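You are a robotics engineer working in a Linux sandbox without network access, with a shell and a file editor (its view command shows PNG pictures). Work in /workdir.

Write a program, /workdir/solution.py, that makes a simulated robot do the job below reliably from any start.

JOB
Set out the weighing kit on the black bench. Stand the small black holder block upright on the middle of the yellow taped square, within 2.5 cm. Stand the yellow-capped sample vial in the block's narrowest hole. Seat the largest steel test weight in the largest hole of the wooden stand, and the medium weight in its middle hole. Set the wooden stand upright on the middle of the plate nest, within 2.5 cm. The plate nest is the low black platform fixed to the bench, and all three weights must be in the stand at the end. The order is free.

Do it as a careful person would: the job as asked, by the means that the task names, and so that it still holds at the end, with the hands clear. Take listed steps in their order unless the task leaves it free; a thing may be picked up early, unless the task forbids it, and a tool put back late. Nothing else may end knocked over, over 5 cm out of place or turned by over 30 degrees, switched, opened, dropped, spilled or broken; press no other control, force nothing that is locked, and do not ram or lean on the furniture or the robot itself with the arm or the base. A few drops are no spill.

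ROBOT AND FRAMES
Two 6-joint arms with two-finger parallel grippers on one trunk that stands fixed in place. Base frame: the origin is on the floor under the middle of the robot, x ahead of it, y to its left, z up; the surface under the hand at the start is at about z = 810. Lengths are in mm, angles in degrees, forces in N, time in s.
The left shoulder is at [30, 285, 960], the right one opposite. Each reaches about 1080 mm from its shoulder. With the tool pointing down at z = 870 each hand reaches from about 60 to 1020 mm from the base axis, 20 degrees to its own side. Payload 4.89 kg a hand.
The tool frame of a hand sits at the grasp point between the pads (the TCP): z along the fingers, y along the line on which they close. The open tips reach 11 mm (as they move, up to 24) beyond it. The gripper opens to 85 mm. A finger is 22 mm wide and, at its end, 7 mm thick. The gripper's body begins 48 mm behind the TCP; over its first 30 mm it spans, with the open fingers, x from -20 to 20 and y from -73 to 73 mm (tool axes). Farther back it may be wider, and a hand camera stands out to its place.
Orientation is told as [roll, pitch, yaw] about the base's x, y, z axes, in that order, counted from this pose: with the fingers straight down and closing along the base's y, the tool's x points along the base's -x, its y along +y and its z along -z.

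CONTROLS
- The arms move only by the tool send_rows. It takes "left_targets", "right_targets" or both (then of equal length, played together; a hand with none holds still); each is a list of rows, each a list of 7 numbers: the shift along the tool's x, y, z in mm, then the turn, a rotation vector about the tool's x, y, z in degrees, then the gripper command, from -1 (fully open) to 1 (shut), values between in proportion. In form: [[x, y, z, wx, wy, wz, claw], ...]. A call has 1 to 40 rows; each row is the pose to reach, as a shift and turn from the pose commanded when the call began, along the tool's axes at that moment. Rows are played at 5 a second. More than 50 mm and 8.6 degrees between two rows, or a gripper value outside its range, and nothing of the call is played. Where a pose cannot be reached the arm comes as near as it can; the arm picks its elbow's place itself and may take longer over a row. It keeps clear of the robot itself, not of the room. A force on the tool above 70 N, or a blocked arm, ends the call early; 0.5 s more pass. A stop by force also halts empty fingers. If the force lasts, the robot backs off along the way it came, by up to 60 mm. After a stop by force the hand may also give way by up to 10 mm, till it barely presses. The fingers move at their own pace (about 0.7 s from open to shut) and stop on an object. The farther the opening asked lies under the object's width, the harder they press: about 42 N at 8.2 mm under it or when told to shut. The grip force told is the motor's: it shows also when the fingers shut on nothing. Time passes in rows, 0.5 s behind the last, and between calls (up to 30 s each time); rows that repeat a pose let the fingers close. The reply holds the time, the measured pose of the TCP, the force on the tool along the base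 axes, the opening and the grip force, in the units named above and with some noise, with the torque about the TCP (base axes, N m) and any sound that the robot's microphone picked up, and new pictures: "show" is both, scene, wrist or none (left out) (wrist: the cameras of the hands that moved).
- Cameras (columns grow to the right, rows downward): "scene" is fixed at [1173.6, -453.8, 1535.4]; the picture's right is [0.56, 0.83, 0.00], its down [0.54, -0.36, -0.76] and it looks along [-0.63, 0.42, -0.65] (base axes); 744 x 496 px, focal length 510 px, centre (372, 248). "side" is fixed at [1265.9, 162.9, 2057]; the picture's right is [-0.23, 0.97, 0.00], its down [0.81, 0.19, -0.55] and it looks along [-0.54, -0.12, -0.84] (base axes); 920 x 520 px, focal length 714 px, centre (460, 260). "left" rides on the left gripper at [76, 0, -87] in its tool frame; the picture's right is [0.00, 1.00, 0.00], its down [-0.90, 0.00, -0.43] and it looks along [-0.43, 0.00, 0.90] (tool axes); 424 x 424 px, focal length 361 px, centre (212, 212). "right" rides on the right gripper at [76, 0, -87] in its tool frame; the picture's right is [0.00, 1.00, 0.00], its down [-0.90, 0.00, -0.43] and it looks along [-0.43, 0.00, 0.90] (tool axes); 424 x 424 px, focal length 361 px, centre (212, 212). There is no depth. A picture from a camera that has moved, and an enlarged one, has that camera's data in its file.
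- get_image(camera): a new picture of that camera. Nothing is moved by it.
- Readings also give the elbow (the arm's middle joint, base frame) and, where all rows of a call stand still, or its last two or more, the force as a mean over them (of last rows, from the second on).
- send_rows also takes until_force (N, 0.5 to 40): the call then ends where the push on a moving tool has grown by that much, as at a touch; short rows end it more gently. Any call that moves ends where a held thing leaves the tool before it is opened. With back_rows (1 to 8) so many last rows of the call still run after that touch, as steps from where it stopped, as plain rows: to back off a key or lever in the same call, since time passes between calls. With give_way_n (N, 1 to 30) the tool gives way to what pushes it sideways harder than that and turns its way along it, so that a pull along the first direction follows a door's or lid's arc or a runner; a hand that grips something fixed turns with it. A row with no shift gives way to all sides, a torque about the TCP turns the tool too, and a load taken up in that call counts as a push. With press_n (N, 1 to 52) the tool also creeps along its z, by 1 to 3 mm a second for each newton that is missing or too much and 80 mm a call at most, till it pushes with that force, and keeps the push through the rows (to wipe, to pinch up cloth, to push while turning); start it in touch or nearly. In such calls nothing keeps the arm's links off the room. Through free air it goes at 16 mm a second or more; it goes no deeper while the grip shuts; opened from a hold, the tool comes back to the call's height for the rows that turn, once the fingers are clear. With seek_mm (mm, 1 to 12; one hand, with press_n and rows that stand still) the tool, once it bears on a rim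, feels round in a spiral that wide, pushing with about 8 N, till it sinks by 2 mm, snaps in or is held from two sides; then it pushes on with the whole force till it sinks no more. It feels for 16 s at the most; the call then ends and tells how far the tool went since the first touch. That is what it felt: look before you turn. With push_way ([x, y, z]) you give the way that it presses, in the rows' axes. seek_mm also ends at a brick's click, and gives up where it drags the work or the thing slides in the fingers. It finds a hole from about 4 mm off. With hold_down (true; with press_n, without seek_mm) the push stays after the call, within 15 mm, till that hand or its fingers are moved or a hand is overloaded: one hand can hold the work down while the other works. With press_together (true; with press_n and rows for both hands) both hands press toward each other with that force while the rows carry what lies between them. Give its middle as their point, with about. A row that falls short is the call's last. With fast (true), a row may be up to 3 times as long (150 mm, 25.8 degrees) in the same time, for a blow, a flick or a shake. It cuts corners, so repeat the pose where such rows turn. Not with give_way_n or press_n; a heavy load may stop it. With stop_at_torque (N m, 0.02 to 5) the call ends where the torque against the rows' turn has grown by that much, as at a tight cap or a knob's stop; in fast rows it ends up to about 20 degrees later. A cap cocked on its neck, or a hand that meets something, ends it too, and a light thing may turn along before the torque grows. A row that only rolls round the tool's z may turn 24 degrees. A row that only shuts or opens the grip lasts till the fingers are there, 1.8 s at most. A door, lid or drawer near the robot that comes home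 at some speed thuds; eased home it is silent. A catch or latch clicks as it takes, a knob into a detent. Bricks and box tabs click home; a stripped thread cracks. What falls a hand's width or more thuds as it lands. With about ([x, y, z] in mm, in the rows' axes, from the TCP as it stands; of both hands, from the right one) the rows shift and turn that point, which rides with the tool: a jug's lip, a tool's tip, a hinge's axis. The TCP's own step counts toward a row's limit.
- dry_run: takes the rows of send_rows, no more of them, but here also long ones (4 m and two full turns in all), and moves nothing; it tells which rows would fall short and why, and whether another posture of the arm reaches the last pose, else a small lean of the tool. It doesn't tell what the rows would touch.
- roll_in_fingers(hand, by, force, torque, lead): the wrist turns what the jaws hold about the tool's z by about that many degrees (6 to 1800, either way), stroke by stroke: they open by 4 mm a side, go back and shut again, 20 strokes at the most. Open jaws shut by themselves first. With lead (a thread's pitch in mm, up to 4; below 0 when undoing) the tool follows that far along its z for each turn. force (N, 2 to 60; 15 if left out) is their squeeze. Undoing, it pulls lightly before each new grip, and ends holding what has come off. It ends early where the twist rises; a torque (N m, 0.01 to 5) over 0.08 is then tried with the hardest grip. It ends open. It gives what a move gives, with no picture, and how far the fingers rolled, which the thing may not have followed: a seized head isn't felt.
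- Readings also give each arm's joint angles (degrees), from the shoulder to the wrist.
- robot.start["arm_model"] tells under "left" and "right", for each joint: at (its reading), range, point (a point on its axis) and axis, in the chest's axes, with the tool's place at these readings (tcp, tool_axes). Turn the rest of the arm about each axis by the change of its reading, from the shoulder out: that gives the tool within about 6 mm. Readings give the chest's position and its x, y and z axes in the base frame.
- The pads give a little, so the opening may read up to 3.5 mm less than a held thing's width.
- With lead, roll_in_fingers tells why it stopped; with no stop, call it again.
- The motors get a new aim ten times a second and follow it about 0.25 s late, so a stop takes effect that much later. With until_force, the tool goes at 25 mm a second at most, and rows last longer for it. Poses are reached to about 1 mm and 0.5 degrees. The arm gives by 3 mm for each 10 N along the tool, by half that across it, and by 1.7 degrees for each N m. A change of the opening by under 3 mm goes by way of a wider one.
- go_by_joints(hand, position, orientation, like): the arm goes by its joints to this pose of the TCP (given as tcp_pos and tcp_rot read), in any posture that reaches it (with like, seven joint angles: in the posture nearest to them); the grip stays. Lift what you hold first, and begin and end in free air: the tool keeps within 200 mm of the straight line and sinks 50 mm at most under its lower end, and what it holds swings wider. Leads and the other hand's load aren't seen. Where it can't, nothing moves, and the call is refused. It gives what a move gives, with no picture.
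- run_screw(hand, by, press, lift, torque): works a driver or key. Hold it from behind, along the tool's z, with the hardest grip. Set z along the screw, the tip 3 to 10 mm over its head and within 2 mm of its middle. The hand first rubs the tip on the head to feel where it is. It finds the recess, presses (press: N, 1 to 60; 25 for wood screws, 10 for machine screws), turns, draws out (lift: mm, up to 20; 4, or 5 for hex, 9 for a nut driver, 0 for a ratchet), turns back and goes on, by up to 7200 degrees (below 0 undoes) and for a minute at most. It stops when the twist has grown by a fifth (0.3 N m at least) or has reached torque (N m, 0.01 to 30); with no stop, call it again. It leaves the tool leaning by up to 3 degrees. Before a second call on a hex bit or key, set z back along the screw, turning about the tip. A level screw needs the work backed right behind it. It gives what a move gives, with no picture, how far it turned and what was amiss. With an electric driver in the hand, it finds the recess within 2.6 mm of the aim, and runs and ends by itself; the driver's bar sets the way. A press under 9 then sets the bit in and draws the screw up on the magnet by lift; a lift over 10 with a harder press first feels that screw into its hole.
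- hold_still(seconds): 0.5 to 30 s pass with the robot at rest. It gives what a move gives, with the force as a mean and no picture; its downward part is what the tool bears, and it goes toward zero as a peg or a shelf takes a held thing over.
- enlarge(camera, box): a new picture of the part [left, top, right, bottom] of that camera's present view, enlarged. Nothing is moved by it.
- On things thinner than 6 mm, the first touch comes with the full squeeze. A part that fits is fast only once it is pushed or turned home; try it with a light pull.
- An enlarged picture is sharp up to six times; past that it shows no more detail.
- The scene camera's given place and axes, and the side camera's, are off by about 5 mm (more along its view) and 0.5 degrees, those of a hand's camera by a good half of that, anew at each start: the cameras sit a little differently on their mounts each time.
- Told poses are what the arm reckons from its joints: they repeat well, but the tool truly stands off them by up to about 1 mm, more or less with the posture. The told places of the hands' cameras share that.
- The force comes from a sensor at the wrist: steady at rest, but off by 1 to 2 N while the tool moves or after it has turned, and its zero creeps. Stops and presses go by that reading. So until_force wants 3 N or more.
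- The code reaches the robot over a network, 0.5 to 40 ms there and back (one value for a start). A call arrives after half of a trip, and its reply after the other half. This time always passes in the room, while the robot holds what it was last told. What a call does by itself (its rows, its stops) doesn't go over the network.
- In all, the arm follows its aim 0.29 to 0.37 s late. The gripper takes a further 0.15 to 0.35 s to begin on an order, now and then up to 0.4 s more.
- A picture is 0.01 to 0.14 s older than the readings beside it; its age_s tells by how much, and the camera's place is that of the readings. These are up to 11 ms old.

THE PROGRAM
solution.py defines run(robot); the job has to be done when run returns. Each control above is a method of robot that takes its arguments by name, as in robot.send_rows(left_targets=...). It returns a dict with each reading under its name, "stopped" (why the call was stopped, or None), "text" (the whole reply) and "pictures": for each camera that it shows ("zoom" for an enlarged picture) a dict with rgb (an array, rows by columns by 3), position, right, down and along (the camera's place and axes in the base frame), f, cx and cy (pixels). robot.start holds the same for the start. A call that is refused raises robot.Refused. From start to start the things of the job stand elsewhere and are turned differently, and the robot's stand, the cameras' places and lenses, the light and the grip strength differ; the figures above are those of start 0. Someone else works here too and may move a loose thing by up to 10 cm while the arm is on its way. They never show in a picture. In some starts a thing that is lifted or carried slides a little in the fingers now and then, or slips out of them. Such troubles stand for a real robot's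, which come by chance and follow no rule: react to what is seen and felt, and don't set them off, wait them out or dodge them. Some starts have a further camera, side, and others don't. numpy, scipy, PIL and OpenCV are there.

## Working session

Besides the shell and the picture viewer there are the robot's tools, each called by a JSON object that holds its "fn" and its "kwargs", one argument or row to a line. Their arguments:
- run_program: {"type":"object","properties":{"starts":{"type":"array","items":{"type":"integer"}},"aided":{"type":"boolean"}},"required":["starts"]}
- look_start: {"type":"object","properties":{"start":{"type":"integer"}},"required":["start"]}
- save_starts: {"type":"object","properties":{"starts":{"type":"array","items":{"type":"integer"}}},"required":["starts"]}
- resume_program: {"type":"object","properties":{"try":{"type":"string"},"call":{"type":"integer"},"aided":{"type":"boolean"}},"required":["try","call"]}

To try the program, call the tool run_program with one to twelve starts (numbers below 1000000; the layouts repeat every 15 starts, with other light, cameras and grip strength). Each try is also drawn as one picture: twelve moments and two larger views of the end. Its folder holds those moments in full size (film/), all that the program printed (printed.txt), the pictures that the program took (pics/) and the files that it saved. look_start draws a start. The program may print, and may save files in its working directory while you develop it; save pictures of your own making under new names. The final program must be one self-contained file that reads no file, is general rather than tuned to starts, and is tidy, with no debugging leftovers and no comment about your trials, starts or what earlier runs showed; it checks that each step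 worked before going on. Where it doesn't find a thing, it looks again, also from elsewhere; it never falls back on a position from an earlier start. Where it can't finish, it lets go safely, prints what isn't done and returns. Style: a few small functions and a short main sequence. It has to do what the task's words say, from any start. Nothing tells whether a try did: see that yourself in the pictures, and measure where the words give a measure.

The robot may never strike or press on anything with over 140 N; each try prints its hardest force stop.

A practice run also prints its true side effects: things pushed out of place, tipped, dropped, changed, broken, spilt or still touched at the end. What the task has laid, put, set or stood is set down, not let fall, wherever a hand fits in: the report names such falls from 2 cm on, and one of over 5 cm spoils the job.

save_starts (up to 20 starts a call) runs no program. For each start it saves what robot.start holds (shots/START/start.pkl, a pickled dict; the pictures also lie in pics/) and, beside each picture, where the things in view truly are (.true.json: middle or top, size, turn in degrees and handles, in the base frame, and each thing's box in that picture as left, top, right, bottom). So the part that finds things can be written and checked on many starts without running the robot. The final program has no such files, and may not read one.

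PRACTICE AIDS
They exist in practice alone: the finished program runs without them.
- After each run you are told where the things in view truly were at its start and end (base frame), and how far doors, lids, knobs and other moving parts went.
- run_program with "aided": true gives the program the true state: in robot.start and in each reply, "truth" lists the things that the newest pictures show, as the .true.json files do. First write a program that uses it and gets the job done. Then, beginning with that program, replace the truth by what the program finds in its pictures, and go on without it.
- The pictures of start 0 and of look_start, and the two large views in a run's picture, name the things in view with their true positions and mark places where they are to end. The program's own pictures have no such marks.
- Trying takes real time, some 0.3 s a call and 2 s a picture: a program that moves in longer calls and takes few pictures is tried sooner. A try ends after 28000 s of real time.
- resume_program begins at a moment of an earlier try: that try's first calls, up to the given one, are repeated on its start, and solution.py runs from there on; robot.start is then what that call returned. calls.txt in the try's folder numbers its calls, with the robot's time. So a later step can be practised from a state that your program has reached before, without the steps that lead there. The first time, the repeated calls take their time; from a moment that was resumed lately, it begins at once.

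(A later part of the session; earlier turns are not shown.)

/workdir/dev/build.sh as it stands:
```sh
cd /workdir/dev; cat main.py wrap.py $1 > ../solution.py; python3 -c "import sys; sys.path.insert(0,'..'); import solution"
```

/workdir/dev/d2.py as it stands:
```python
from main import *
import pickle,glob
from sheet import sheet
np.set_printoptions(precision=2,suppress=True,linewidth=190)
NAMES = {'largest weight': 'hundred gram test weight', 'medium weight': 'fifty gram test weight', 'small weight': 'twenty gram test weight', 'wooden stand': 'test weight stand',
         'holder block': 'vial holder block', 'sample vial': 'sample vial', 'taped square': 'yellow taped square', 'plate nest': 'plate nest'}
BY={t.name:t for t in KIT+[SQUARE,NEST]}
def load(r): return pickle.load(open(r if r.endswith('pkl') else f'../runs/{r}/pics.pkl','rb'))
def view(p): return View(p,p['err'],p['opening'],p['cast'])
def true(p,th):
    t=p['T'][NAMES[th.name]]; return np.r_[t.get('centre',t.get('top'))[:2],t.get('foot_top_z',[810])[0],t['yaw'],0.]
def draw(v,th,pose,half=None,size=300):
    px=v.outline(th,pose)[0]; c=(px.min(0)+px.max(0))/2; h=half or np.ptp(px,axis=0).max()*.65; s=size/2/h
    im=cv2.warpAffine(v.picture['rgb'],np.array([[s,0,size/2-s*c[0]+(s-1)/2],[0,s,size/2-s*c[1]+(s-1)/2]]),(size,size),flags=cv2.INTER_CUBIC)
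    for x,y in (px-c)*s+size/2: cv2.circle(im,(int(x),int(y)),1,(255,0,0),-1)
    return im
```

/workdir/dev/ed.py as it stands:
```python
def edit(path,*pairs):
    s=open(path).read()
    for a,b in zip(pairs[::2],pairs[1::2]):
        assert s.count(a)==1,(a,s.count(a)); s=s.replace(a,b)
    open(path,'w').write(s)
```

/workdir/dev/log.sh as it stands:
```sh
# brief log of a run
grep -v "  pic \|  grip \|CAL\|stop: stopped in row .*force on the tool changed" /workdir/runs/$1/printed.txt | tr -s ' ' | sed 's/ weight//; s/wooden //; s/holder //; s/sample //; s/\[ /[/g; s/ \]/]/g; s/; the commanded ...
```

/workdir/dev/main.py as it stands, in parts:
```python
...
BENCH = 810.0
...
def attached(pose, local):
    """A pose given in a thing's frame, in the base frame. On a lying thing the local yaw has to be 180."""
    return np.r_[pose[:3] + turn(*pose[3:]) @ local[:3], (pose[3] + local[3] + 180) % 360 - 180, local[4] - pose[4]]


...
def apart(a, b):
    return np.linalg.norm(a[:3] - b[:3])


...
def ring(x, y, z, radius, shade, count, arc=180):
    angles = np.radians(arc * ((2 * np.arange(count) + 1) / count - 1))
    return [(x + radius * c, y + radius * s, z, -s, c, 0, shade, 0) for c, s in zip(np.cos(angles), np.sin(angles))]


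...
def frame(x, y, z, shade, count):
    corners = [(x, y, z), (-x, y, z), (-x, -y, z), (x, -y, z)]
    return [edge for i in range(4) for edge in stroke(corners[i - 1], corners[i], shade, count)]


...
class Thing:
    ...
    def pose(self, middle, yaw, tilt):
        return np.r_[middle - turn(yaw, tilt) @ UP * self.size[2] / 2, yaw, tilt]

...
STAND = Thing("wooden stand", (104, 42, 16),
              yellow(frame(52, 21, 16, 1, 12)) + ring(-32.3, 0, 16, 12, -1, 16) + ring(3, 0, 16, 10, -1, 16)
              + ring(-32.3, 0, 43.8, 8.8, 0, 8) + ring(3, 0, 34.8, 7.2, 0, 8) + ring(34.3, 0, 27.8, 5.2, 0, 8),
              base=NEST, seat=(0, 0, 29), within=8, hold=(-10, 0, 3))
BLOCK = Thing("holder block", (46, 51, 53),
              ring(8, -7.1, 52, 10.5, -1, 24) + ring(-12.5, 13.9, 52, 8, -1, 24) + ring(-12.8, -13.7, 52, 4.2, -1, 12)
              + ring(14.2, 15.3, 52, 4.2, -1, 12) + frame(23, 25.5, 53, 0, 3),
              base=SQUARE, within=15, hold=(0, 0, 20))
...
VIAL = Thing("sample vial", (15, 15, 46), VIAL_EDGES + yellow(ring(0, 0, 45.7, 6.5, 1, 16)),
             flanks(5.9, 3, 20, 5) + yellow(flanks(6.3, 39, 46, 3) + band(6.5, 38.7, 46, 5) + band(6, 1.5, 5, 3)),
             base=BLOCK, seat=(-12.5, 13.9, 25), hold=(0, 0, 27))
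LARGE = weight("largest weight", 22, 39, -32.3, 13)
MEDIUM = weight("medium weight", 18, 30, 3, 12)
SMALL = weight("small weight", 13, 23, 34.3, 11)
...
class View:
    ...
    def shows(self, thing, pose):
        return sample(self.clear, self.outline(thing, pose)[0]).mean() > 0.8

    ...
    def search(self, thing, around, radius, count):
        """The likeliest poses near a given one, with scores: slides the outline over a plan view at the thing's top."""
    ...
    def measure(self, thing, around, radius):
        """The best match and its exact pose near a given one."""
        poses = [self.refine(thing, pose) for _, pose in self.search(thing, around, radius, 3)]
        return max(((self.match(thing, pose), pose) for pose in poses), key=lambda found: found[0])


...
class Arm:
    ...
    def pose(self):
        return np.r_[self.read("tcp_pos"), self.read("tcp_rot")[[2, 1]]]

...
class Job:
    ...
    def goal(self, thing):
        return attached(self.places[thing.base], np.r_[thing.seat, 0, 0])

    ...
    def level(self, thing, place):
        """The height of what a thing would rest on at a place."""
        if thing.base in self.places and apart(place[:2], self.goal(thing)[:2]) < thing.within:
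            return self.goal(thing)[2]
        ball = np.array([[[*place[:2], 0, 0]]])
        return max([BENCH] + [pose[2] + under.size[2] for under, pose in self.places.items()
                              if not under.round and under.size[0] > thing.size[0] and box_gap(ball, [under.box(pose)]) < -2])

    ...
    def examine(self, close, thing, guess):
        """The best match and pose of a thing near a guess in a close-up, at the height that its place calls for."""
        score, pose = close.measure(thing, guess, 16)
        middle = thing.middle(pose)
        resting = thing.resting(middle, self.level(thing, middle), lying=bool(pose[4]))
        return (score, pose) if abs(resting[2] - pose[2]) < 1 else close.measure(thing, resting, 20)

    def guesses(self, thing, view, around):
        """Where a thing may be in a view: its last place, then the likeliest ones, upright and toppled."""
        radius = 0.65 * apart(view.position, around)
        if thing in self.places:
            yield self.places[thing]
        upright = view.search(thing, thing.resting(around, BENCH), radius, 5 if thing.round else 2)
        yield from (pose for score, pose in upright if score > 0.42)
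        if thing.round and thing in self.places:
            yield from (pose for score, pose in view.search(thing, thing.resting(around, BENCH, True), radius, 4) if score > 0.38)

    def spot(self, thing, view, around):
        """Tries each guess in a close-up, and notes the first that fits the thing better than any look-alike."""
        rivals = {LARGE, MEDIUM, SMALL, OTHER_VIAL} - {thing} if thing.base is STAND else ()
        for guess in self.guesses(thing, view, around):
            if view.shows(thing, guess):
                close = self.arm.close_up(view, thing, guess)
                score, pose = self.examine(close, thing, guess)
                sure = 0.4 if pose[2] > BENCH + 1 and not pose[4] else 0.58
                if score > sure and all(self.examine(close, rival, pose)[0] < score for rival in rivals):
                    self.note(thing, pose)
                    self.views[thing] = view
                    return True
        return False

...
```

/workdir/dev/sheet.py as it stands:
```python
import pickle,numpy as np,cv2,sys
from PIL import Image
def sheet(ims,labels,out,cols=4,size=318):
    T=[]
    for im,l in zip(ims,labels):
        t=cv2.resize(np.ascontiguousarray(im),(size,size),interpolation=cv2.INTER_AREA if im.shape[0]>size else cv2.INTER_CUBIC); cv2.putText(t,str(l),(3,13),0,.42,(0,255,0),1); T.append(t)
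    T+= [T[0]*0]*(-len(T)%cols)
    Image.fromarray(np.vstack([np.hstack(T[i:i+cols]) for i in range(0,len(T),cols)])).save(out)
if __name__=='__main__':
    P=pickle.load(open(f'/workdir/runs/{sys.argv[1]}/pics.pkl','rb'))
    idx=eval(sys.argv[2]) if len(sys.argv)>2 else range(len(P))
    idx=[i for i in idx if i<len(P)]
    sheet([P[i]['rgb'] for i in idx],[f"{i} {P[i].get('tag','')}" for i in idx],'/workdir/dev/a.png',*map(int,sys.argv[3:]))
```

```bash
cd /workdir; sh dev/log.sh 009_start5 | head -60
```

```text
[26 48s] spot medium [327.9 228. 810. 0. 0.] true [329. 228. 810. -17. 0.]
[29 54s] spot stand [366.9 148.2 810. 269.9 0.] true [368. 148. 810. -90. 0.]
[30 54s] spot block [355. 170.5 826. 135.8 0.] true [1027. 44. 810. 147. 0.]
[34 58s] spot vial [497.1 -82.9 810. 0. 0.] true [498. -83. 810. -51. 0.]
[35 58s] spot largest [496.3 -20. 810. 0. 0.] true [497. -20. 810. -157. 0.]
[42 68s] spot plate nest [734.7 352.3 810. 89. 0.] true [735. 353. 810. -90. 0.]
[46 73s] spot largest [496.7 -19.3 810. 0. 0.] true [497. -20. 810. -157. 0.]
no room to take the largest
[48 73s] spot largest [496.7 -19.3 810. 0. 0.] true [497. -20. 810. -157. 0.]
no room to take the largest
[50 73s] spot largest [496.7 -19.3 810. 0. 0.] true [497. -20. 810. -157. 0.]
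no room to take the largest
[52 73s] spot largest [496.7 -19.3 810. 0. 0.] true [497. -20. 810. -157. 0.]
no room to take the largest
[56 83s] spot medium [328.9 228.1 810. 0. 0.] true [329. 228. 810. -17. 0.]
no room to take the medium
[58 83s] spot medium [329. 228.1 810. 0. 0.] true [329. 228. 810. -17. 0.]
no room to take the medium
[60 83s] spot medium [328.9 228.1 810. 0. 0.] true [329. 228. 810. -17. 0.]
no room to take the medium
[62 83s] spot medium [329. 228.1 810. 0. 0.] true [329. 228. 810. -17. 0.]
no room to take the medium
[64 83s] spot stand [367.4 148.4 810. 269.9 0.] true [368. 148. 810. -90. 0.]
[66 83s] spot small [367.5 114.7 816. 0. 0.] true [368. 114. 816. -90. 0.]
[68 83s] spot stand [367.3 148.4 810. 269.9 0.] true [368. 148. 810. -90. 0.]
no room to take the stand
[70 83s] spot stand [367.3 148.3 810. 269.9 0.] true [368. 148. 810. -90. 0.]
no room to take the stand
[72 83s] spot stand [367.3 148.4 810. 269.9 0.] true [368. 148. 810. -90. 0.]
no room to take the stand
[74 83s] spot stand [367.3 148.3 810. 269.9 0.] true [368. 148. 810. -90. 0.]
no room to take the stand
[76 83s] spot block [355.2 183.3 826. 135.9 0.] true [1027. 44. 810. 147. 0.]
[76 83s] PLAN block left [355.2 183.3 866.9 -44.1 0.] [0. 0. 40.9 180. 0.]
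[80 98s] spot block NO true [1027. 44. 810. 147. 0.]
[83 101s] spot block [363.1 175.2 826. 135.5 0.] true [1027. 44. 810. 147. 0.]
[83 101s] PLAN block left [363.1 175.2 866.9 -44.5 0.] [0. 0. 40.9 180. 0.]
[87 106s] spot block NO true [1027. 44. 810. 147. 0.]
[90 109s] spot block [365.2 173.2 826. 134.7 0.] true [1027. 44. 810. 147. 0.]
[90 109s] PLAN block left [365.2 173.2 866.9 -45.3 0.] [0. 0. 40.9 180. 0.]
[94 114s] spot block NO true [1027. 44. 810. 147. 0.]
[97 116s] spot block [365.5 172.9 826. 135.5 0.] true [1027. 44. 810. 147. 0.]
[97 116s] PLAN block left [365.5 172.9 866.9 -44.5 0.] [0. 0. 40.9 180. 0.]
[101 121s] spot block NO true [1027. 44. 810. 147. 0.]
[104 124s] spot block [365.6 172.6 826. 134.8 0.] true [1027. 44. 810. 147. 0.]
[104 124s] PLAN block left [365.6 172.6 866.9 -45.2 0.] [0. 0. 40.9 180. 0.]
[108 129s] spot block NO true [1027. 44. 810. 147. 0.]
[111 132s] spot block [366.3 172.2 826. 134.8 0.] true [1027. 44. 810. 147. 0.]
the block does not keep its place
[113 132s] spot block [366.5 172.3 826. 134.4 0.] true [1027. 44. 810. 147. 0.]
[113 132s] PLAN block left [366.5 172.3 866.9 -45.6 0.] [0. 0. 40.9 180. 0.]
[117 138s] spot block NO true [1027. 44. 810. 147. 0.]
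[120 141s] spot block [366.3 172.6 826. 134.8 0.] true [1027. 44. 810. 147. 0.]
[120 141s] PLAN block left [366.3 172.6 866.9 -45.2 0.] [0. 0. 40.9 180. 0.]
[124 145s] spot block NO true [1027. 44. 810. 147. 0.]
[127 148s] spot block [366.3 172.3 826. 134. 0.] true [1027. 44. 810. 147. 0.]
[127 148s] PLAN block left [366.3 172.3 866.9 -46. 0.] [0. 0. 40.9 180. 0.]
[131 153s] spot block NO true [1027. 44. 810. 147. 0.]
[134 155s] spot block [365.6 172.4 826. 135.3 0.] true [1027. 44. 810. 147. 0.]
[134 155s] PLAN block left [365.6 172.4 866.9 -44.7 0.] [0. 0. 40.9 180. 0.]
```

```bash
cd /workdir; sh dev/log.sh 009_start0
```

```text
[26 43s] spot medium [265.8 255. 810. 0. 0.] true [266. 254. 810. -52. 0.]
[29 49s] spot stand [244. 18.6 810. 270.2 0.] true [244. 18. 810. -90. 0.]
[31 49s] spot block [252.5 21.3 826. 137.5 0.] true [918. -108. 810. 175. 0.]
[32 49s] spot vial [502.4 -147.2 810. 0. 0.] true [503. -148. 810. -125. 0.]
[41 59s] spot largest [426.5 -65. 810. 0. 0.] true [427. -66. 810. 64. 0.]
[49 74s] spot plate nest [737.3 103.7 810. 270.1 0.] true [734. 104. 810. -90. 0.]
[53 79s] spot largest [427.6 -65.3 810. 0. 0.] true [427. -66. 810. 64. 0.]
[53 79s] PLAN largest right [433.7 -75.8 849.6 -60. 30.] [6.1 -10.5 39.6 300. 30.]
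[57 90s] spot largest [426.4 -64.7 810. 0. 0.] true [427. -66. 810. 64. 0.]
[66 108s] spot stand [244. 18.8 810. 269.9 0.] true [244. 18. 810. -90. 0.]
[71 123s] stop: stopped in row 3 (right hand): it sank and bears again, or is held from two sides
[71 123s] LOWERED largest off [-0.4 -1.9 3.6] open 21.6 41.1 F [0.5 0.2 -0.3] true [244. 50. 816. -146. 0.]
[76 129s] spot stand [244.1 18.5 810. 270.5 0.] true [244. 18. 810. -89. 0.]
[78 129s] spot largest [244.4 50.6 816. 0. 0.] true [244. 50. 816. -146. 0.]
[82 133s] spot medium [266.4 254.8 810. 0. 0.] true [266. 254. 810. -52. 0.]
no room to take the medium
[84 133s] spot medium [266.4 254.6 810. 0. 0.] true [266. 254. 810. -52. 0.]
no room to take the medium
[86 133s] spot medium [266.4 254.8 810. 0. 0.] true [266. 254. 810. -52. 0.]
no room to take the medium
[88 133s] spot medium [266.3 254.6 810. 0. 0.] true [266. 254. 810. -52. 0.]
no room to take the medium
[92 143s] spot stand [244.2 18.5 810. 270.5 0.] true [244. 18. 810. -89. 0.]
[94 143s] spot small [244.1 -15.1 816. 0. 0.] true [244. -16. 816. -89. 0.]
[96 143s] spot stand [244.1 18.4 810. 270.6 0.] true [244. 18. 810. -89. 0.]
no room to take the stand
[98 143s] spot stand [244.1 18.4 810. 270.6 0.] true [244. 18. 810. -89. 0.]
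no room to take the stand
[100 143s] spot stand [244.1 18.4 810. 270.6 0.] true [244. 18. 810. -89. 0.]
no room to take the stand
[102 143s] spot stand [244.1 18.4 810. 270.6 0.] true [244. 18. 810. -89. 0.]
no room to take the stand
[104 143s] spot block [241. 31.9 826. 135.1 0.] true [918. -108. 810. 175. 0.]
[104 143s] PLAN block left [241. 31.9 867.7 45.1 0.] [0. 0. 41.7 270. 0.]
[108 160s] spot block NO true [918. -108. 810. 175. 0.]
[111 162s] spot block [240.8 34.3 826. 135.9 0.] true [918. -108. 810. 175. 0.]
[111 162s] PLAN block left [240.8 34.3 867.7 45.9 0.] [0. 0. 41.7 270. 0.]
[114 166s] spot block NO true [918. -108. 810. 175. 0.]
[117 169s] spot block [240.4 34.9 826. 136.3 0.] true [918. -108. 810. 175. 0.]
[117 169s] PLAN block left [240.4 34.9 867.7 46.3 0.] [0. 0. 41.7 270. 0.]
[120 173s] spot block NO true [918. -108. 810. 175. 0.]
[123 175s] spot block [241. 34.8 826. 135.2 0.] true [918. -108. 810. 175. 0.]
[123 175s] PLAN block left [241. 34.8 867.7 45.2 0.] [0. 0. 41.7 270. 0.]
[126 180s] spot block NO true [918. -108. 810. 175. 0.]
[129 182s] spot block [240.7 34.6 826. 136.3 0.] true [918. -108. 810. 175. 0.]
[129 182s] PLAN block left [240.7 34.6 867.7 46.3 0.] [0. 0. 41.7 270. 0.]
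[132 186s] spot block NO true [918. -108. 810. 175. 0.]
[135 188s] spot block [240.5 34.5 826. 136.4 0.] true [918. -108. 810. 175. 0.]
the block does not keep its place
[137 188s] spot block [240.7 34.6 826. 135.7 0.] true [918. -108. 810. 175. 0.]
[137 188s] PLAN block left [240.7 34.6 867.7 45.7 0.] [0. 0. 41.7 270. 0.]
[140 193s] spot block NO true [918. -108. 810. 175. 0.]
[143 195s] spot block [240.6 34.7 826. 136. 0.] true [918. -108. 810. 175. 0.]
[143 195s] PLAN block left [240.6 34.7 867.7 46. 0.] [0. 0. 41.7 270. 0.]
[146 200s] spot block NO true [918. -108. 810. 175. 0.]
[149 202s] spot block [240.5 35. 826. 136.7 0.] true [918. -108. 810. 175. 0.]
[149 202s] PLAN block left [240.5 35. 867.7 46.7 0.] [0. 0. 41.7 270. 0.]
[152 207s] spot block NO true [918. -108. 810. 175. 0.]
[155 209s] spot block [240.6 34.6 826. 136. 0.] true [918. -108. 810. 175. 0.]
[155 209s] PLAN block left [240.6 34.6 867.7 46. 0.] [0. 0. 41.7 270. 0.]
[158 213s] spot block NO true [918. -108. 810. 175. 0.]
[161 216s] spot block [240.9 35.1 826. 135.8 0.] true [918. -108. 810. 175. 0.]
[161 216s] PLAN block left [240.9 35.1 867.7 45.8 0.] [0. 0. 41.7 270. 0.]
[164 220s] spot block NO true [918. -108. 810. 175. 0.]
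[167 222s] spot block [240.7 34.6 826. 135.2 0.] true [918. -108. 810. 175. 0.]
the block does not keep its place
[169 222s] spot block [240.6 34.6 826. 136. 0.] true [918. -108. 810. 175. 0.]
[169 222s] PLAN block left [240.6 34.6 867.7 46. 0.] [0. 0. 41.7 270. 0.]
[172 227s] spot block NO true [918. -108. 810. 175. 0.]
[175 229s] spot block [240.7 34.7 826. 135.9 0.] true [918. -108. 810. 175. 0.]
[175 229s] PLAN block left [240.7 34.7 867.7 45.9 0.] [0. 0. 41.7 270. 0.]
[178 234s] spot block NO true [918. -108. 810. 175. 0.]
[181 236s] spot block [240.5 34.8 826. 136.3 0.] true [918. -108. 810. 175. 0.]
[181 236s] PLAN block left [240.5 34.8 867.7 46.3 0.] [0. 0. 41.7 270. 0.]
[184 241s] spot block NO true [918. -108. 810. 175. 0.]
[187 243s] spot block [241.4 34.8 826. 133.9 0.] true [918. -108. 810. 175. 0.]
[187 243s] PLAN block left [241.4 34.8 866.9 -46.1 0.] [0. 0. 40.9 180. 0.]
[190 249s] spot block NO true [918. -108. 810. 175. 0.]
[193 252s] spot block [241.3 42. 826. 136.8 0.] true [918. -108. 810. 175. 0.]
[193 252s] PLAN block left [241.3 42. 867.7 46.8 0.] [0. 0. 41.7 270. 0.]
[196 258s] spot block NO true [918. -108. 810. 175. 0.]
[199 260s] spot block [241. 36.1 826. 135.9 0.] true [918. -108. 810. 175. 0.]
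the block does not keep its place
[201 260s] spot block [240.2 36.1 826. 138. 0.] true [918. -108. 810. 175. 0.]
[201 260s] PLAN block left [240.2 36.1 867.7 48. 0.] [0. 0. 41.7 270. 0.]
[204 266s] spot block NO true [918. -108. 810. 175. 0.]
[207 268s] spot block [240.8 34.9 826. 136.2 0.] true [918. -108. 810. 175. 0.]
[207 268s] PLAN block left [240.8 34.9 867.7 46.2 0.] [0. 0. 41.7 270. 0.]
[210 272s] spot block NO true [918. -108. 810. 175. 0.]
[213 274s] spot block [241.2 34.8 826. 135.6 0.] true [918. -108. 810. 175. 0.]
[213 274s] PLAN block left [241.2 34.8 867.7 45.6 0.] [0. 0. 41.7 270. 0.]
[216 278s] spot block NO true [918. -108. 810. 175. 0.]
[219 280s] spot block [241. 34.7 826. 136. 0.] true [918. -108. 810. 175. 0.]
[219 280s] PLAN block left [241. 34.7 867.7 46. 0.] [0. 0. 41.7 270. 0.]
[222 284s] spot block NO true [918. -108. 810. 175. 0.]
[225 286s] spot block [240.6 34.6 826. 136.5 0.] true [918. -108. 810. 175. 0.]
[225 286s] PLAN block left [240.6 34.6 867.7 46.5 0.] [0. 0. 41.7 270. 0.]
[228 291s] spot block NO true [918. -108. 810. 175. 0.]
[231 293s] spot block [240.5 34.9 826. 136. 0.] true [918. -108. 810. 175. 0.]
the block does not keep its place
[235 296s] spot vial [503.4 -147.4 810. 0. 0.] true [503. -148. 810. -125. 0.]
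[235 296s] PLAN vial right [503.4 -147.4 861.5 0. 0.] [0. 0. 51.5 0. 0.]
[239 308s] spot vial [502.9 -147.3 810. 0. 0.] true [503. -148. 810. -125. 0.]
[248 322s] spot block [233.5 38.1 826. 134.3 0.] true [918. -108. 810. 175. 0.]
[251 324s] spot block [231.4 39.1 826. 136.4 0.] true [918. -108. 810. 175. 0.]
[255 336s] LOWERED vial off [0.1 0. -4.6] open 14.4 29.1 F [-0.6 0.7 -0.3] true [231. 20. 847. -124. 0.]
[260 341s] spot block NO true [918. -108. 810. 175. 0.]
[263 343s] spot block NO true [918. -108. 810. 175. 0.]
[266 345s] spot block NO true [918. -108. 810. 175. 0.]
[271 348s] spot block NO true [918. -108. 810. 175. 0.]
[274 351s] spot block NO true [918. -108. 810. 175. 0.]
[276 354s] spot block NO true [918. -108. 810. 175. 0.]
[278 357s] spot block NO true [918. -108. 810. 175. 0.]
[280 360s] spot block NO true [918. -108. 810. 175. 0.]
[282 363s] spot block NO true [918. -108. 810. 175. 0.]
[285 373s] spot block NO true [918. -108. 810. 175. 0.]
[288 376s] spot block [918.1 -106.3 810. 174.8 0.] true [918. -108. 810. 175. 0.]
[291 376s] spot vial NO true [231. 20. 826. -121. 0.]
[294 381s] spot vial NO true [231. 20. 826. -121. 0.]
[297 384s] spot vial NO true [231. 20. 826. -121. 0.]
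[300 390s] spot vial [231.4 21.4 826. 0. 0.] true [231. 20. 826. -121. 0.]
[300 390s] PLAN vial right [228.2 9.6 879.7 -105. 30.] [-3.2 -11.8 53.7 255. 30.]
[304 402s] spot vial [231.1 21.2 826. 0. 0.] true [231. 20. 826. -121. 0.]
[313 423s] spot block [917.9 -106.4 810. 175.5 0.] true [918. -108. 810. 175. 0.]
[318 438s] stop: stopped in row 3 (right hand): it sank and bears again, or is held from two sides
[318 438s] LOWERED vial off [1.5 -2. 2.] open 14.4 29.2 F [-0.7 0.2 1.4] true [931. -123. 835. 118. 1.]
[323 444s] spot block [919.1 -107.4 810. 171.8 0.] true [919. -108. 810. 174. 0.]
[325 444s] spot vial [931.2 -121.9 835. 0. 0.] true [931. -123. 835. 118. 0.]
[329 450s] spot stand [244.2 18.5 810. 270.6 0.] true [244. 18. 810. -89. 0.]
[331 450s] spot largest [244.4 50.7 816. 0. 0.] true [244. 50. 816. -146. 0.]
[335 456s] spot medium [266.3 254.6 810. 0. 0.] true [266. 254. 810. -52. 0.]
[335 456s] PLAN medium left [266.3 254.6 846.5 0. 0.] [0. 0. 36.5 0. 0.]
[339 468s] spot medium [265.9 254.5 810. 0. 0.] true [266. 254. 810. -52. 0.]
[348 483s] spot stand [244.8 18.7 810. 270.7 0.] true [244. 18. 810. -89. 0.]
[352 492s] LOWERED medium off [-0.4 0.3 0.7] open 17.6 33.4 F [0.8 -0.3 1.2] true [244. 16. 816. -144. 0.]
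[357 498s] spot stand [244.5 19.9 810. 270.6 0.] true [244. 18. 810. -89. 0.]
[359 498s] spot medium [244.4 16.4 816. 0. 0.] true [244. 16. 816. -144. 0.]
[361 498s] spot stand [244.5 19. 810. 270.7 0.] true [244. 18. 810. -89. 0.]
[363 498s] spot small [245.2 -14.9 816. 0. 0.] true [244. -16. 816. -89. 0.]
[365 498s] spot stand [244.5 20.2 810. 270.7 0.] true [244. 18. 810. -89. 0.]
[365 498s] PLAN stand left [244.4 30.2 835.3 -89.3 0.] [-10. 0. 25.3 0. 0.]
[368 502s] spot stand [244.6 19.1 810. 270.7 0.] true [244. 18. 810. -89. 0.]
[377 523s] LOWERED stand off [-0.4 -0.5 4.7] open 42.0 33.4 F [-0.5 0.4 -1.5] true [737. 102. 839. -90. 0.]
[382 528s] spot stand [737.8 102.8 839. 270.2 0.] true [737. 102. 839. -90. 0.]
[386 532s] spot block [919.7 -108.1 810. 173.8 0.] true [919. -108. 810. 174. 0.]
[386 532s] PLAN block left [907.8 -106.8 853.4 -6.2 -35.] [12. -0. 43.4 180. -35.]
[389 540s] spot block [918.6 -107.4 810. 173.6 0.] true [919. -108. 810. 174. 0.]
[398 560s] LOWERED block off [0.3 -0.2 8.9] open 50.8 40.7 F [0.1 0.5 1.2] true [493. -60. 810. 180. 4.]
[403 565s] spot block [493.2 -58.7 810. 178.5 0.] true [493. -59. 810. 179. 0.]
[405 565s] spot block [493.1 -58.6 810. 178.4 0.] true [493. -59. 810. 179. 0.]
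[407 565s] spot vial [506.8 -72.2 835. 0. 0.] true [506. -73. 835. 123. 0.]
[411 570s] spot stand [737.7 102.5 839. 270. 0.] true [737. 102. 839. -90. 0.]
[413 570s] spot largest [738.1 135.2 845. 0. 0.] true [738. 135. 845. -147. 0.]
[415 570s] spot stand [737.7 102.6 839. 270.1 0.] true [737. 102. 839. -90. 0.]
[417 570s] spot medium [738.4 100.3 845. 0. 0.] true [738. 100. 845. -145. 0.]
[419 570s] spot stand [737.7 102.6 839. 270.1 0.] true [737. 102. 839. -90. 0.]
[421 570s] spot small [737.8 68.2 845. 0. 0.] true [737. 68. 845. -90. 0.]
[423 570s] spot stand [737.7 102.6 839. 270. 0.] true [737. 102. 839. -90. 0.]
[427 578s] spot block [493.3 -58.5 810. 178. 0.] true [493. -59. 810. 179. 0.]
[429 578s] spot block [493.4 -58.4 810. 178.6 0.] true [493. -59. 810. 179. 0.]
[431 578s] spot vial [506.2 -71.7 835. 0. 0.] true [506. -73. 835. 123. 0.]
The weighing kit is set out.
 
```

```bash
cd /workdir; cat > dev/scores.py <<'EOF'
import re,sys,glob,numpy as np,collections
# accepted matches: score, level, error vs truth
A=collections.defaultdict(list)
for pat in sys.argv[1:]:
  for f in sorted(glob.glob(f'/workdir/runs/{pat}/printed.txt')):
    last={}
    for l in open(f):
        m=re.search(r'pic (\d+) (.*?) (-?[\d.]+) \[(.*)\]',l)
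        if m: last[m[2]]=(int(m[1]),float(m[3]))
        m=re.search(r'spot (.*?) \[(.*?)\] true \[(.*?)\]',l)
        if m:
            p=np.array(m[2].split(),float); t=np.array(m[3].split(),float)
            e=np.hypot(*(p-t)[:2]); ok=e<(25 if p[4] else 7)
            riv=max([s for n,(k,s) in last.items() if k==last[m[1]][0] and n!=m[1]],default=0)
            A[m[1],'lying' if p[4] else int(p[2]),ok].append((last[m[1]][1],e,riv,f.split('/')[-2],last[m[1]][0]))
for k in sorted(A,key=str):
    v=A[k]; s=np.array([x[0] for x in v]); e=np.array([x[1] for x in v]); w=min(v)
    print(k,len(v),'score min/med/max %.2f %.2f %.2f'%(s.min(),np.median(s),s.max()),'err max %.1f'%e.max(),'margin %.2f'%min(x[0]-x[2] for x in v),w[3:])
EOF
python3 dev/scores.py '009*'
```

```text
('holder block', 810, np.True_) 9 score min/med/max 0.67 0.69 0.95 err max 1.7 margin 0.67 ('009_start0', 227)
('holder block', 826, np.False_) 58 score min/med/max 0.40 0.47 0.53 err max 702.2 margin 0.40 ('009_start5', 454)
('largest weight', 810, np.True_) 12 score min/med/max 0.77 0.84 0.92 err max 1.4 margin 0.17 ('009_start0', 35)
('largest weight', 816, np.True_) 2 score min/med/max 0.70 0.72 0.74 err max 0.8 margin 0.10 ('009_start0', 201)
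('largest weight', 845, np.True_) 1 score min/med/max 0.83 0.83 0.83 err max 0.2 margin 0.21 ('009_start0', 238)
('medium weight', 810, np.True_) 16 score min/med/max 0.83 0.86 0.92 err max 1.1 margin 0.08 ('009_start5', 411)
('medium weight', 816, np.True_) 1 score min/med/max 0.58 0.58 0.58 err max 0.6 margin 0.03 ('009_start0', 212)
('medium weight', 845, np.True_) 1 score min/med/max 0.86 0.86 0.86 err max 0.5 margin 0.16 ('009_start0', 242)
('plate nest', 810, np.True_) 2 score min/med/max 0.75 0.78 0.80 err max 3.3 margin 0.75 ('009_start5', 24)
('sample vial', 810, np.True_) 6 score min/med/max 0.89 0.95 0.96 err max 1.1 margin 0.89 ('009_start5', 167)
('sample vial', 826, np.True_) 2 score min/med/max 0.88 0.91 0.94 err max 1.5 margin 0.88 ('009_start0', 190)
('sample vial', 835, np.True_) 3 score min/med/max 0.71 0.91 0.91 err max 1.3 margin 0.71 ('009_start0', 233)
('sample vial', 879, np.True_) 18 score min/med/max 0.41 0.47 0.50 err max 6.9 margin 0.41 ('009_start5', 179)
('small weight', 816, np.True_) 4 score min/med/max 0.60 0.64 0.77 err max 1.6 margin 0.29 ('009_start0', 216)
('small weight', 845, np.True_) 1 score min/med/max 0.76 0.76 0.76 err max 0.8 margin 0.42 ('009_start0', 246)
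('wooden stand', 810, np.True_) 25 score min/med/max 0.64 0.73 0.84 err max 2.3 margin 0.64 ('009_start5', 427)
('wooden stand', 839, np.True_) 5 score min/med/max 0.66 0.78 0.79 err max 1.1 margin 0.66 ('009_start0', 222)
```

```bash
cd /workdir; python3 dev/sheet.py 009_start0 "[227,233,212,216,222,201,238,242,211,226,225,209]" 4 318; grep "pic 2[0-4][0-9] " runs/009_start0/printed.txt | tr -s ' ' | cut -c1-90 | head -70
```

```text
[331 450s] pic 201 largest weight 0.70 [244.4 50.7 816. 0. 0. ]
[331 450s] pic 201 small weight 0.47 [245.5 57.5 826. 0. 0. ]
[331 450s] pic 201 medium weight 0.60 [243.4 52.3 826. 0. 0. ]
[331 450s] pic 201 other vial 0.43 [244.2 47.8 826. 0. 0. ]
[335 456s] pic 204 medium weight 0.91 [266.3 254.6 810. 0. 0. ]
[335 456s] pic 204 small weight 0.51 [266. 254.9 810. 0. 0. ]
[335 456s] pic 204 largest weight 0.33 [267.8 253. 810. 0. 0. ]
[335 456s] pic 204 other vial 0.76 [265.7 254.1 810. 0. 0. ]
[339 468s] pic 206 medium weight 0.92 [265.9 254.5 810. 0. 0. ]
[339 468s] pic 206 small weight 0.49 [271.5 255.4 810. 0. 0. ]
[339 468s] pic 206 largest weight 0.32 [262.9 251.9 810. 0. 0. ]
[339 468s] pic 206 other vial 0.68 [257.7 254.6 810. 0. 0. ]
[348 483s] pic 208 wooden stand 0.83 [244.8 18.7 810. 270.7 0. ]
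[357 498s] pic 210 wooden stand 0.69 [244.5 19.9 810. 270.6 0. ]
[359 498s] pic 212 medium weight 0.58 [244.4 16.4 816. 0. 0. ]
[359 498s] pic 212 small weight 0.55 [244.9 16.5 826. 0. 0. ]
[359 498s] pic 212 largest weight 0.31 [241.4 25.8 826. 0. 0. ]
[359 498s] pic 212 other vial 0.51 [243.9 29.7 826. 0. 0. ]
[361 498s] pic 214 wooden stand 0.76 [244.5 19. 810. 270.7 0. ]
[363 498s] pic 216 small weight 0.60 [245.2 -14.9 816. 0. 0. ]
[363 498s] pic 216 medium weight 0.28 [248.1 -2.8 826. 0. 0. ]
[363 498s] pic 216 largest weight 0.26 [239.4 1.5 826. 0. 0. ]
[363 498s] pic 216 other vial 0.27 [242.8 8.9 826. 0. 0. ]
[365 498s] pic 218 wooden stand 0.69 [244.5 20.2 810. 270.7 0. ]
[368 502s] pic 220 wooden stand 0.70 [244.6 19.1 810. 270.7 0. ]
[382 528s] pic 222 wooden stand 0.66 [737.8 102.8 839. 270.2 0. ]
[386 532s] pic 225 holder block 0.68 [ 919.7 -108.1 810. 173.8 0. ]
[389 540s] pic 227 holder block 0.67 [ 918.6 -107.4 810. 173.6 0. ]
[403 565s] pic 229 holder block 0.69 [493.2 -58.7 810. 178.5 0. ]
[405 565s] pic 231 holder block 0.69 [493.1 -58.6 810. 178.4 0. ]
[407 565s] pic 233 sample vial 0.71 [506.8 -72.2 835. 0. 0. ]
[411 570s] pic 236 wooden stand 0.78 [737.7 102.5 839. 270. 0. ]
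[413 570s] pic 238 largest weight 0.83 [738.1 135.2 845. 0. 0. ]
[413 570s] pic 238 small weight 0.46 [737.4 129.1 855. 0. 0. ]
[413 570s] pic 238 medium weight 0.62 [738.7 136. 855. 0. 0. ]
[413 570s] pic 238 other vial 0.42 [723.3 138.5 855. 0. 0. ]
[415 570s] pic 240 wooden stand 0.79 [737.7 102.6 839. 270.1 0. ]
[417 570s] pic 242 medium weight 0.86 [738.4 100.3 845. 0. 0. ]
[417 570s] pic 242 small weight 0.50 [734.8 101.9 855. 0. 0. ]
[417 570s] pic 242 largest weight 0.31 [737. 104. 855. 0. 0.]
[417 570s] pic 242 other vial 0.70 [735. 101.5 855. 0. 0. ]
[419 570s] pic 244 wooden stand 0.78 [737.7 102.6 839. 270.1 0. ]
[421 570s] pic 246 small weight 0.76 [737.8 68.2 845. 0. 0. ]
[421 570s] pic 246 medium weight 0.30 [725.4 62.2 855. 0. 0. ]
[421 570s] pic 246 largest weight 0.26 [727.5 68.3 855. 0. 0. ]
[421 570s] pic 246 other vial 0.34 [735.8 67.1 855. 0. 0. ]
[423 570s] pic 248 wooden stand 0.79 [737.7 102.6 839. 270. 0. ]
```

View /workdir/dev/a.png

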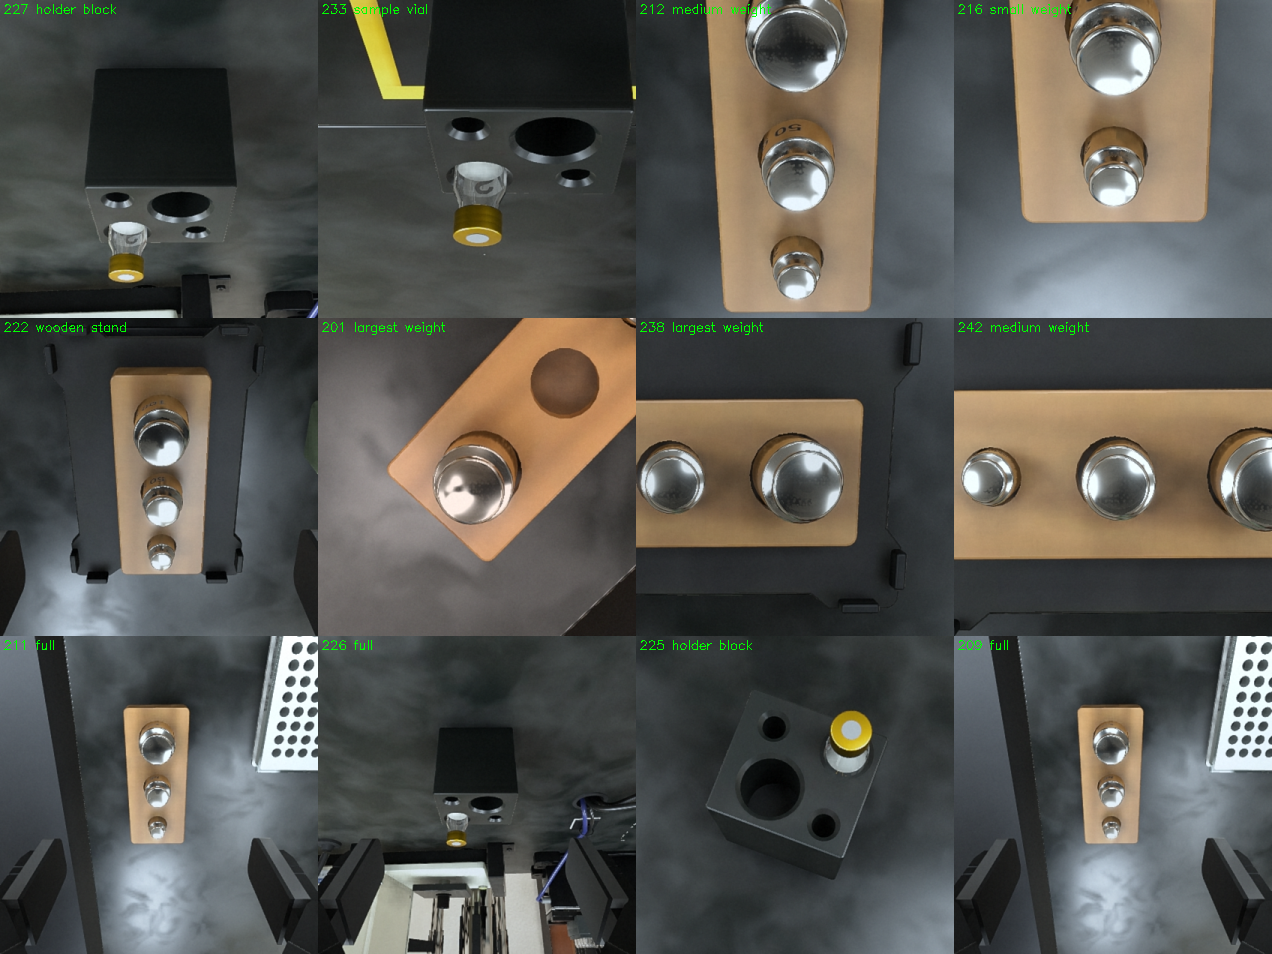

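```bash
cd /workdir/dev; cat > t1.py <<'EOF'
from d2 import *
import collections
A=collections.defaultdict(list)
for r in ['009_start0','009_start5','007_start0']:
    P=load(r); n=collections.Counter()
    for i,p in enumerate(P):
        if p['tag']=='wooden stand':
            v=view(p); s,pose=v.measure(STAND,p['guess'],16)
            if s<0.55: continue
            for w in (LARGE,MEDIUM,SMALL):
                g=attached(pose,np.r_[w.seat,0,0]); 
                try: t=true(p,w)
                except KeyError: continue
                s2,q=v.measure(w,g,16); s3,q3=v.measure(w,g,3)
                A[w.name,bool(apart(t,g)<5)].append((s2,apart(q,g),s3,apart(q3,g)))
        if p['tag']=='holder block' and 'test weight stand' in p['T']:
            g=p['guess'].copy()
            if apart(g[:2],true(p,STAND)[:2])<50:
                n[0]+=1
                if n[0]%5: continue
                v=view(p); g[2]=810; A['block on stand'].append((v.measure(BLOCK,g,16)[0],0,0,0))
            elif 'vial holder block' in p['T'] and apart(g,true(p,BLOCK))<10:
                v=view(p); s,pose=v.measure(BLOCK,g,16); g=attached(pose,np.r_[VIAL.seat,0,0]); t=true(p,VIAL)
                s2,q=v.measure(VIAL,g,16); s3,q3=v.measure(VIAL,g,3)
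                A['vial',bool(apart(t,g)<5)].append((s2,apart(q,g),s3,apart(q3,g)))
for k,v in A.items(): v=np.array(v); print(k,len(v),v.min(0),v.max(0))
EOF
python3 t1.py
```

```text
('largest weight', False) 39 [0.17 3.07 0.11 0.41] [ 0.34 20.21  0.33  4.53]
('medium weight', False) 47 [0.22 4.8  0.14 0.1 ] [ 0.57 19.34  0.41  4.64]
('small weight', True) 56 [0.56 0.12 0.56 0.12] [0.81 1.44 0.81 1.44]
('largest weight', True) 17 [0.59 0.31 0.59 0.31] [0.81 1.51 0.81 1.51]
block on stand 27 [0.31 0.   0.   0.  ] [0.54 0.   0.   0.  ]
('vial', False) 15 [0.05 1.62 0.03 0.45] [ 0.2  18.29  0.24  4.81]
('vial', True) 7 [0.67 1.08 0.67 1.08] [0.92 1.97 0.92 1.97]
('medium weight', True) 9 [0.57 0.46 0.57 0.46] [0.77 1.18 0.77 1.18]
```

```bash
cd /workdir/dev; ls ../runs/*/pics.pkl | tr '\n' ' '; du -sh ../runs; df -h /workdir | tail -1; cat > t2.py <<'EOF'
from d2 import *
import collections
A=collections.defaultdict(list)
B2=replace(BLOCK,edges=ring(8, -7.1, 52, 10.5, -1, 20) + ring(-12.5, 13.9, 52, 8, -1, 16) + ring(-12.8, -13.7, 52, 4.2, -1, 16)
              + ring(14.2, 15.3, 52, 4.2, -1, 16) + frame(23, 25.5, 53, 0, 5))
for r in ['009_start0','009_start5','007_start0']:
    P=load(r); n=collections.Counter()
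    for i,p in enumerate(P):
        if 'vial holder block' not in p['T']: continue
        t=true(p,BLOCK)
        if p['tag']=='holder block':
            g=p['guess'].copy();g[2]=810
            ok=apart(g,t)<12
            if not ok:
                n[0]+=1
                if n[0]%5: continue
            v=view(p); A['zoom',ok].append([v.measure(b,g,16)[0] for b in (BLOCK,B2)])
        if p['tag']=='full':
            v=view(p)
            if v.shows(BLOCK,t): A['coarse'].append([v.search(b,t,270,1)[0][0] for b in (BLOCK,B2)]+[apart(v.search(B2,t,270,1)[0][1],t)])
for k,v in A.items(): v=np.array(v); print(k,len(v),v.min(0),np.median(v,0),v.max(0))
print(np.array(A['coarse']).T)
EOF
python3 t2.py
```

```text
../runs/002_start0/pics.pkl ../runs/003_start2/pics.pkl ../runs/004_start2/pics.pkl ../runs/004_start3/pics.pkl ../runs/004_start9/pics.pkl ../runs/005_start0/pics.pkl ../runs/005_start1/pics.pkl ../runs/005_start10/pics.pkl ../runs/005_start11/pics.pkl ../runs/005_start12/pics.pkl ../runs/005_start14/pics.pkl ../runs/005_start4/pics.pkl ../runs/005_start5/pics.pkl ../runs/005_start6/pics.pkl ../runs/005_start7/pics.pkl ../runs/005_start8/pics.pkl ../runs/005_start9/pics.pkl ../runs/006_start13/pics.pkl ../runs/006_start15/pics.pkl ../runs/006_start16/pics.pkl ../runs/006_start17/pics.pkl ../runs/006_start18/pics.pkl ../runs/006_start19/pics.pkl ../runs/007_start0/pics.pkl ../runs/008_start18/pics.pkl ../runs/008_start19/pics.pkl ../runs/008_start2/pics.pkl ../runs/009_start0/pics.pkl ../runs/009_start5/pics.pkl 1.6G	../runs
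/dev/vda        252G  3.1G   79G   4% /
('zoom', np.False_) 30 [0.33 0.26] [0.45 0.32] [0.54 0.41]
coarse 35 [0.33 0.33 0.  ] [0.59 0.52 0.  ] [0.78 0.73 3.  ]
('zoom', np.True_) 22 [0.67 0.69] [0.87 0.87] [0.95 0.94]
[[0.64 0.63 0.78 0.77 0.72 0.46 0.46 0.46 0.48 0.33 0.36 0.36 0.36 0.37 0.47 0.46 0.46 0.61 0.59 0.67 0.58 0.54 0.54 0.59 0.6  0.6  0.58 0.61 0.6  0.68 0.68 0.7  0.69 0.68 0.69]
 [0.56 0.55 0.73 0.71 0.66 0.49 0.48 0.48 0.51 0.33 0.38 0.37 0.38 0.38 0.5  0.5  0.5  0.55 0.54 0.6  0.5  0.48 0.49 0.52 0.52 0.53 0.52 0.53 0.53 0.63 0.62 0.64 0.63 0.63 0.63]
 [3.   0.   0.   0.   0.   0.   0.   0.   0.   3.   0.   0.   0.   0.   0.   0.   0.   0.   0.   3.   0.   3.   3.   3.   3.   3.   3.   3.   3.   0.   0.   0.   0.   0.   0.  ]]
```

```bash
cd /workdir/dev; python3 - <<'EOF'
from ed import edit
edit('main.py',
'''ring(8, -7.1, 52, 10.5, -1, 24) + ring(-12.5, 13.9, 52, 8, -1, 24) + ring(-12.8, -13.7, 52, 4.2, -1, 12)
              + ring(14.2, 15.3, 52, 4.2, -1, 12) + frame(23, 25.5, 53, 0, 3),''',
'''ring(8, -7.1, 52, 10.5, -1, 20) + ring(-12.5, 13.9, 52, 8, -1, 16) + ring(-12.8, -13.7, 52, 4.2, -1, 16)
              + ring(14.2, 15.3, 52, 4.2, -1, 16) + frame(23, 25.5, 53, 0, 5),''',
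'''if score > 0.42)''','''if score > (0.42 if thing.round else 0.32))''',
'''                sure = 0.4 if pose[2] > BENCH + 1 and not pose[4] else 0.58
                if score > sure and all(self.examine(close, rival, pose)[0] < score for rival in rivals):
''',
'''                at_home = thing.base in self.places and apart(pose, self.goal(thing)) < thing.within and not pose[4]
                if score > 0.48 if at_home else score > 0.58 and all(self.examine(close, rival, pose)[0] < score for rival in rivals):
''',
'under.size[0] > thing.size[0]','under.size[1] > thing.size[1]')
EOF
sh build.sh; rm -rf ../runs/*/pics
```

```text
(no output)
```

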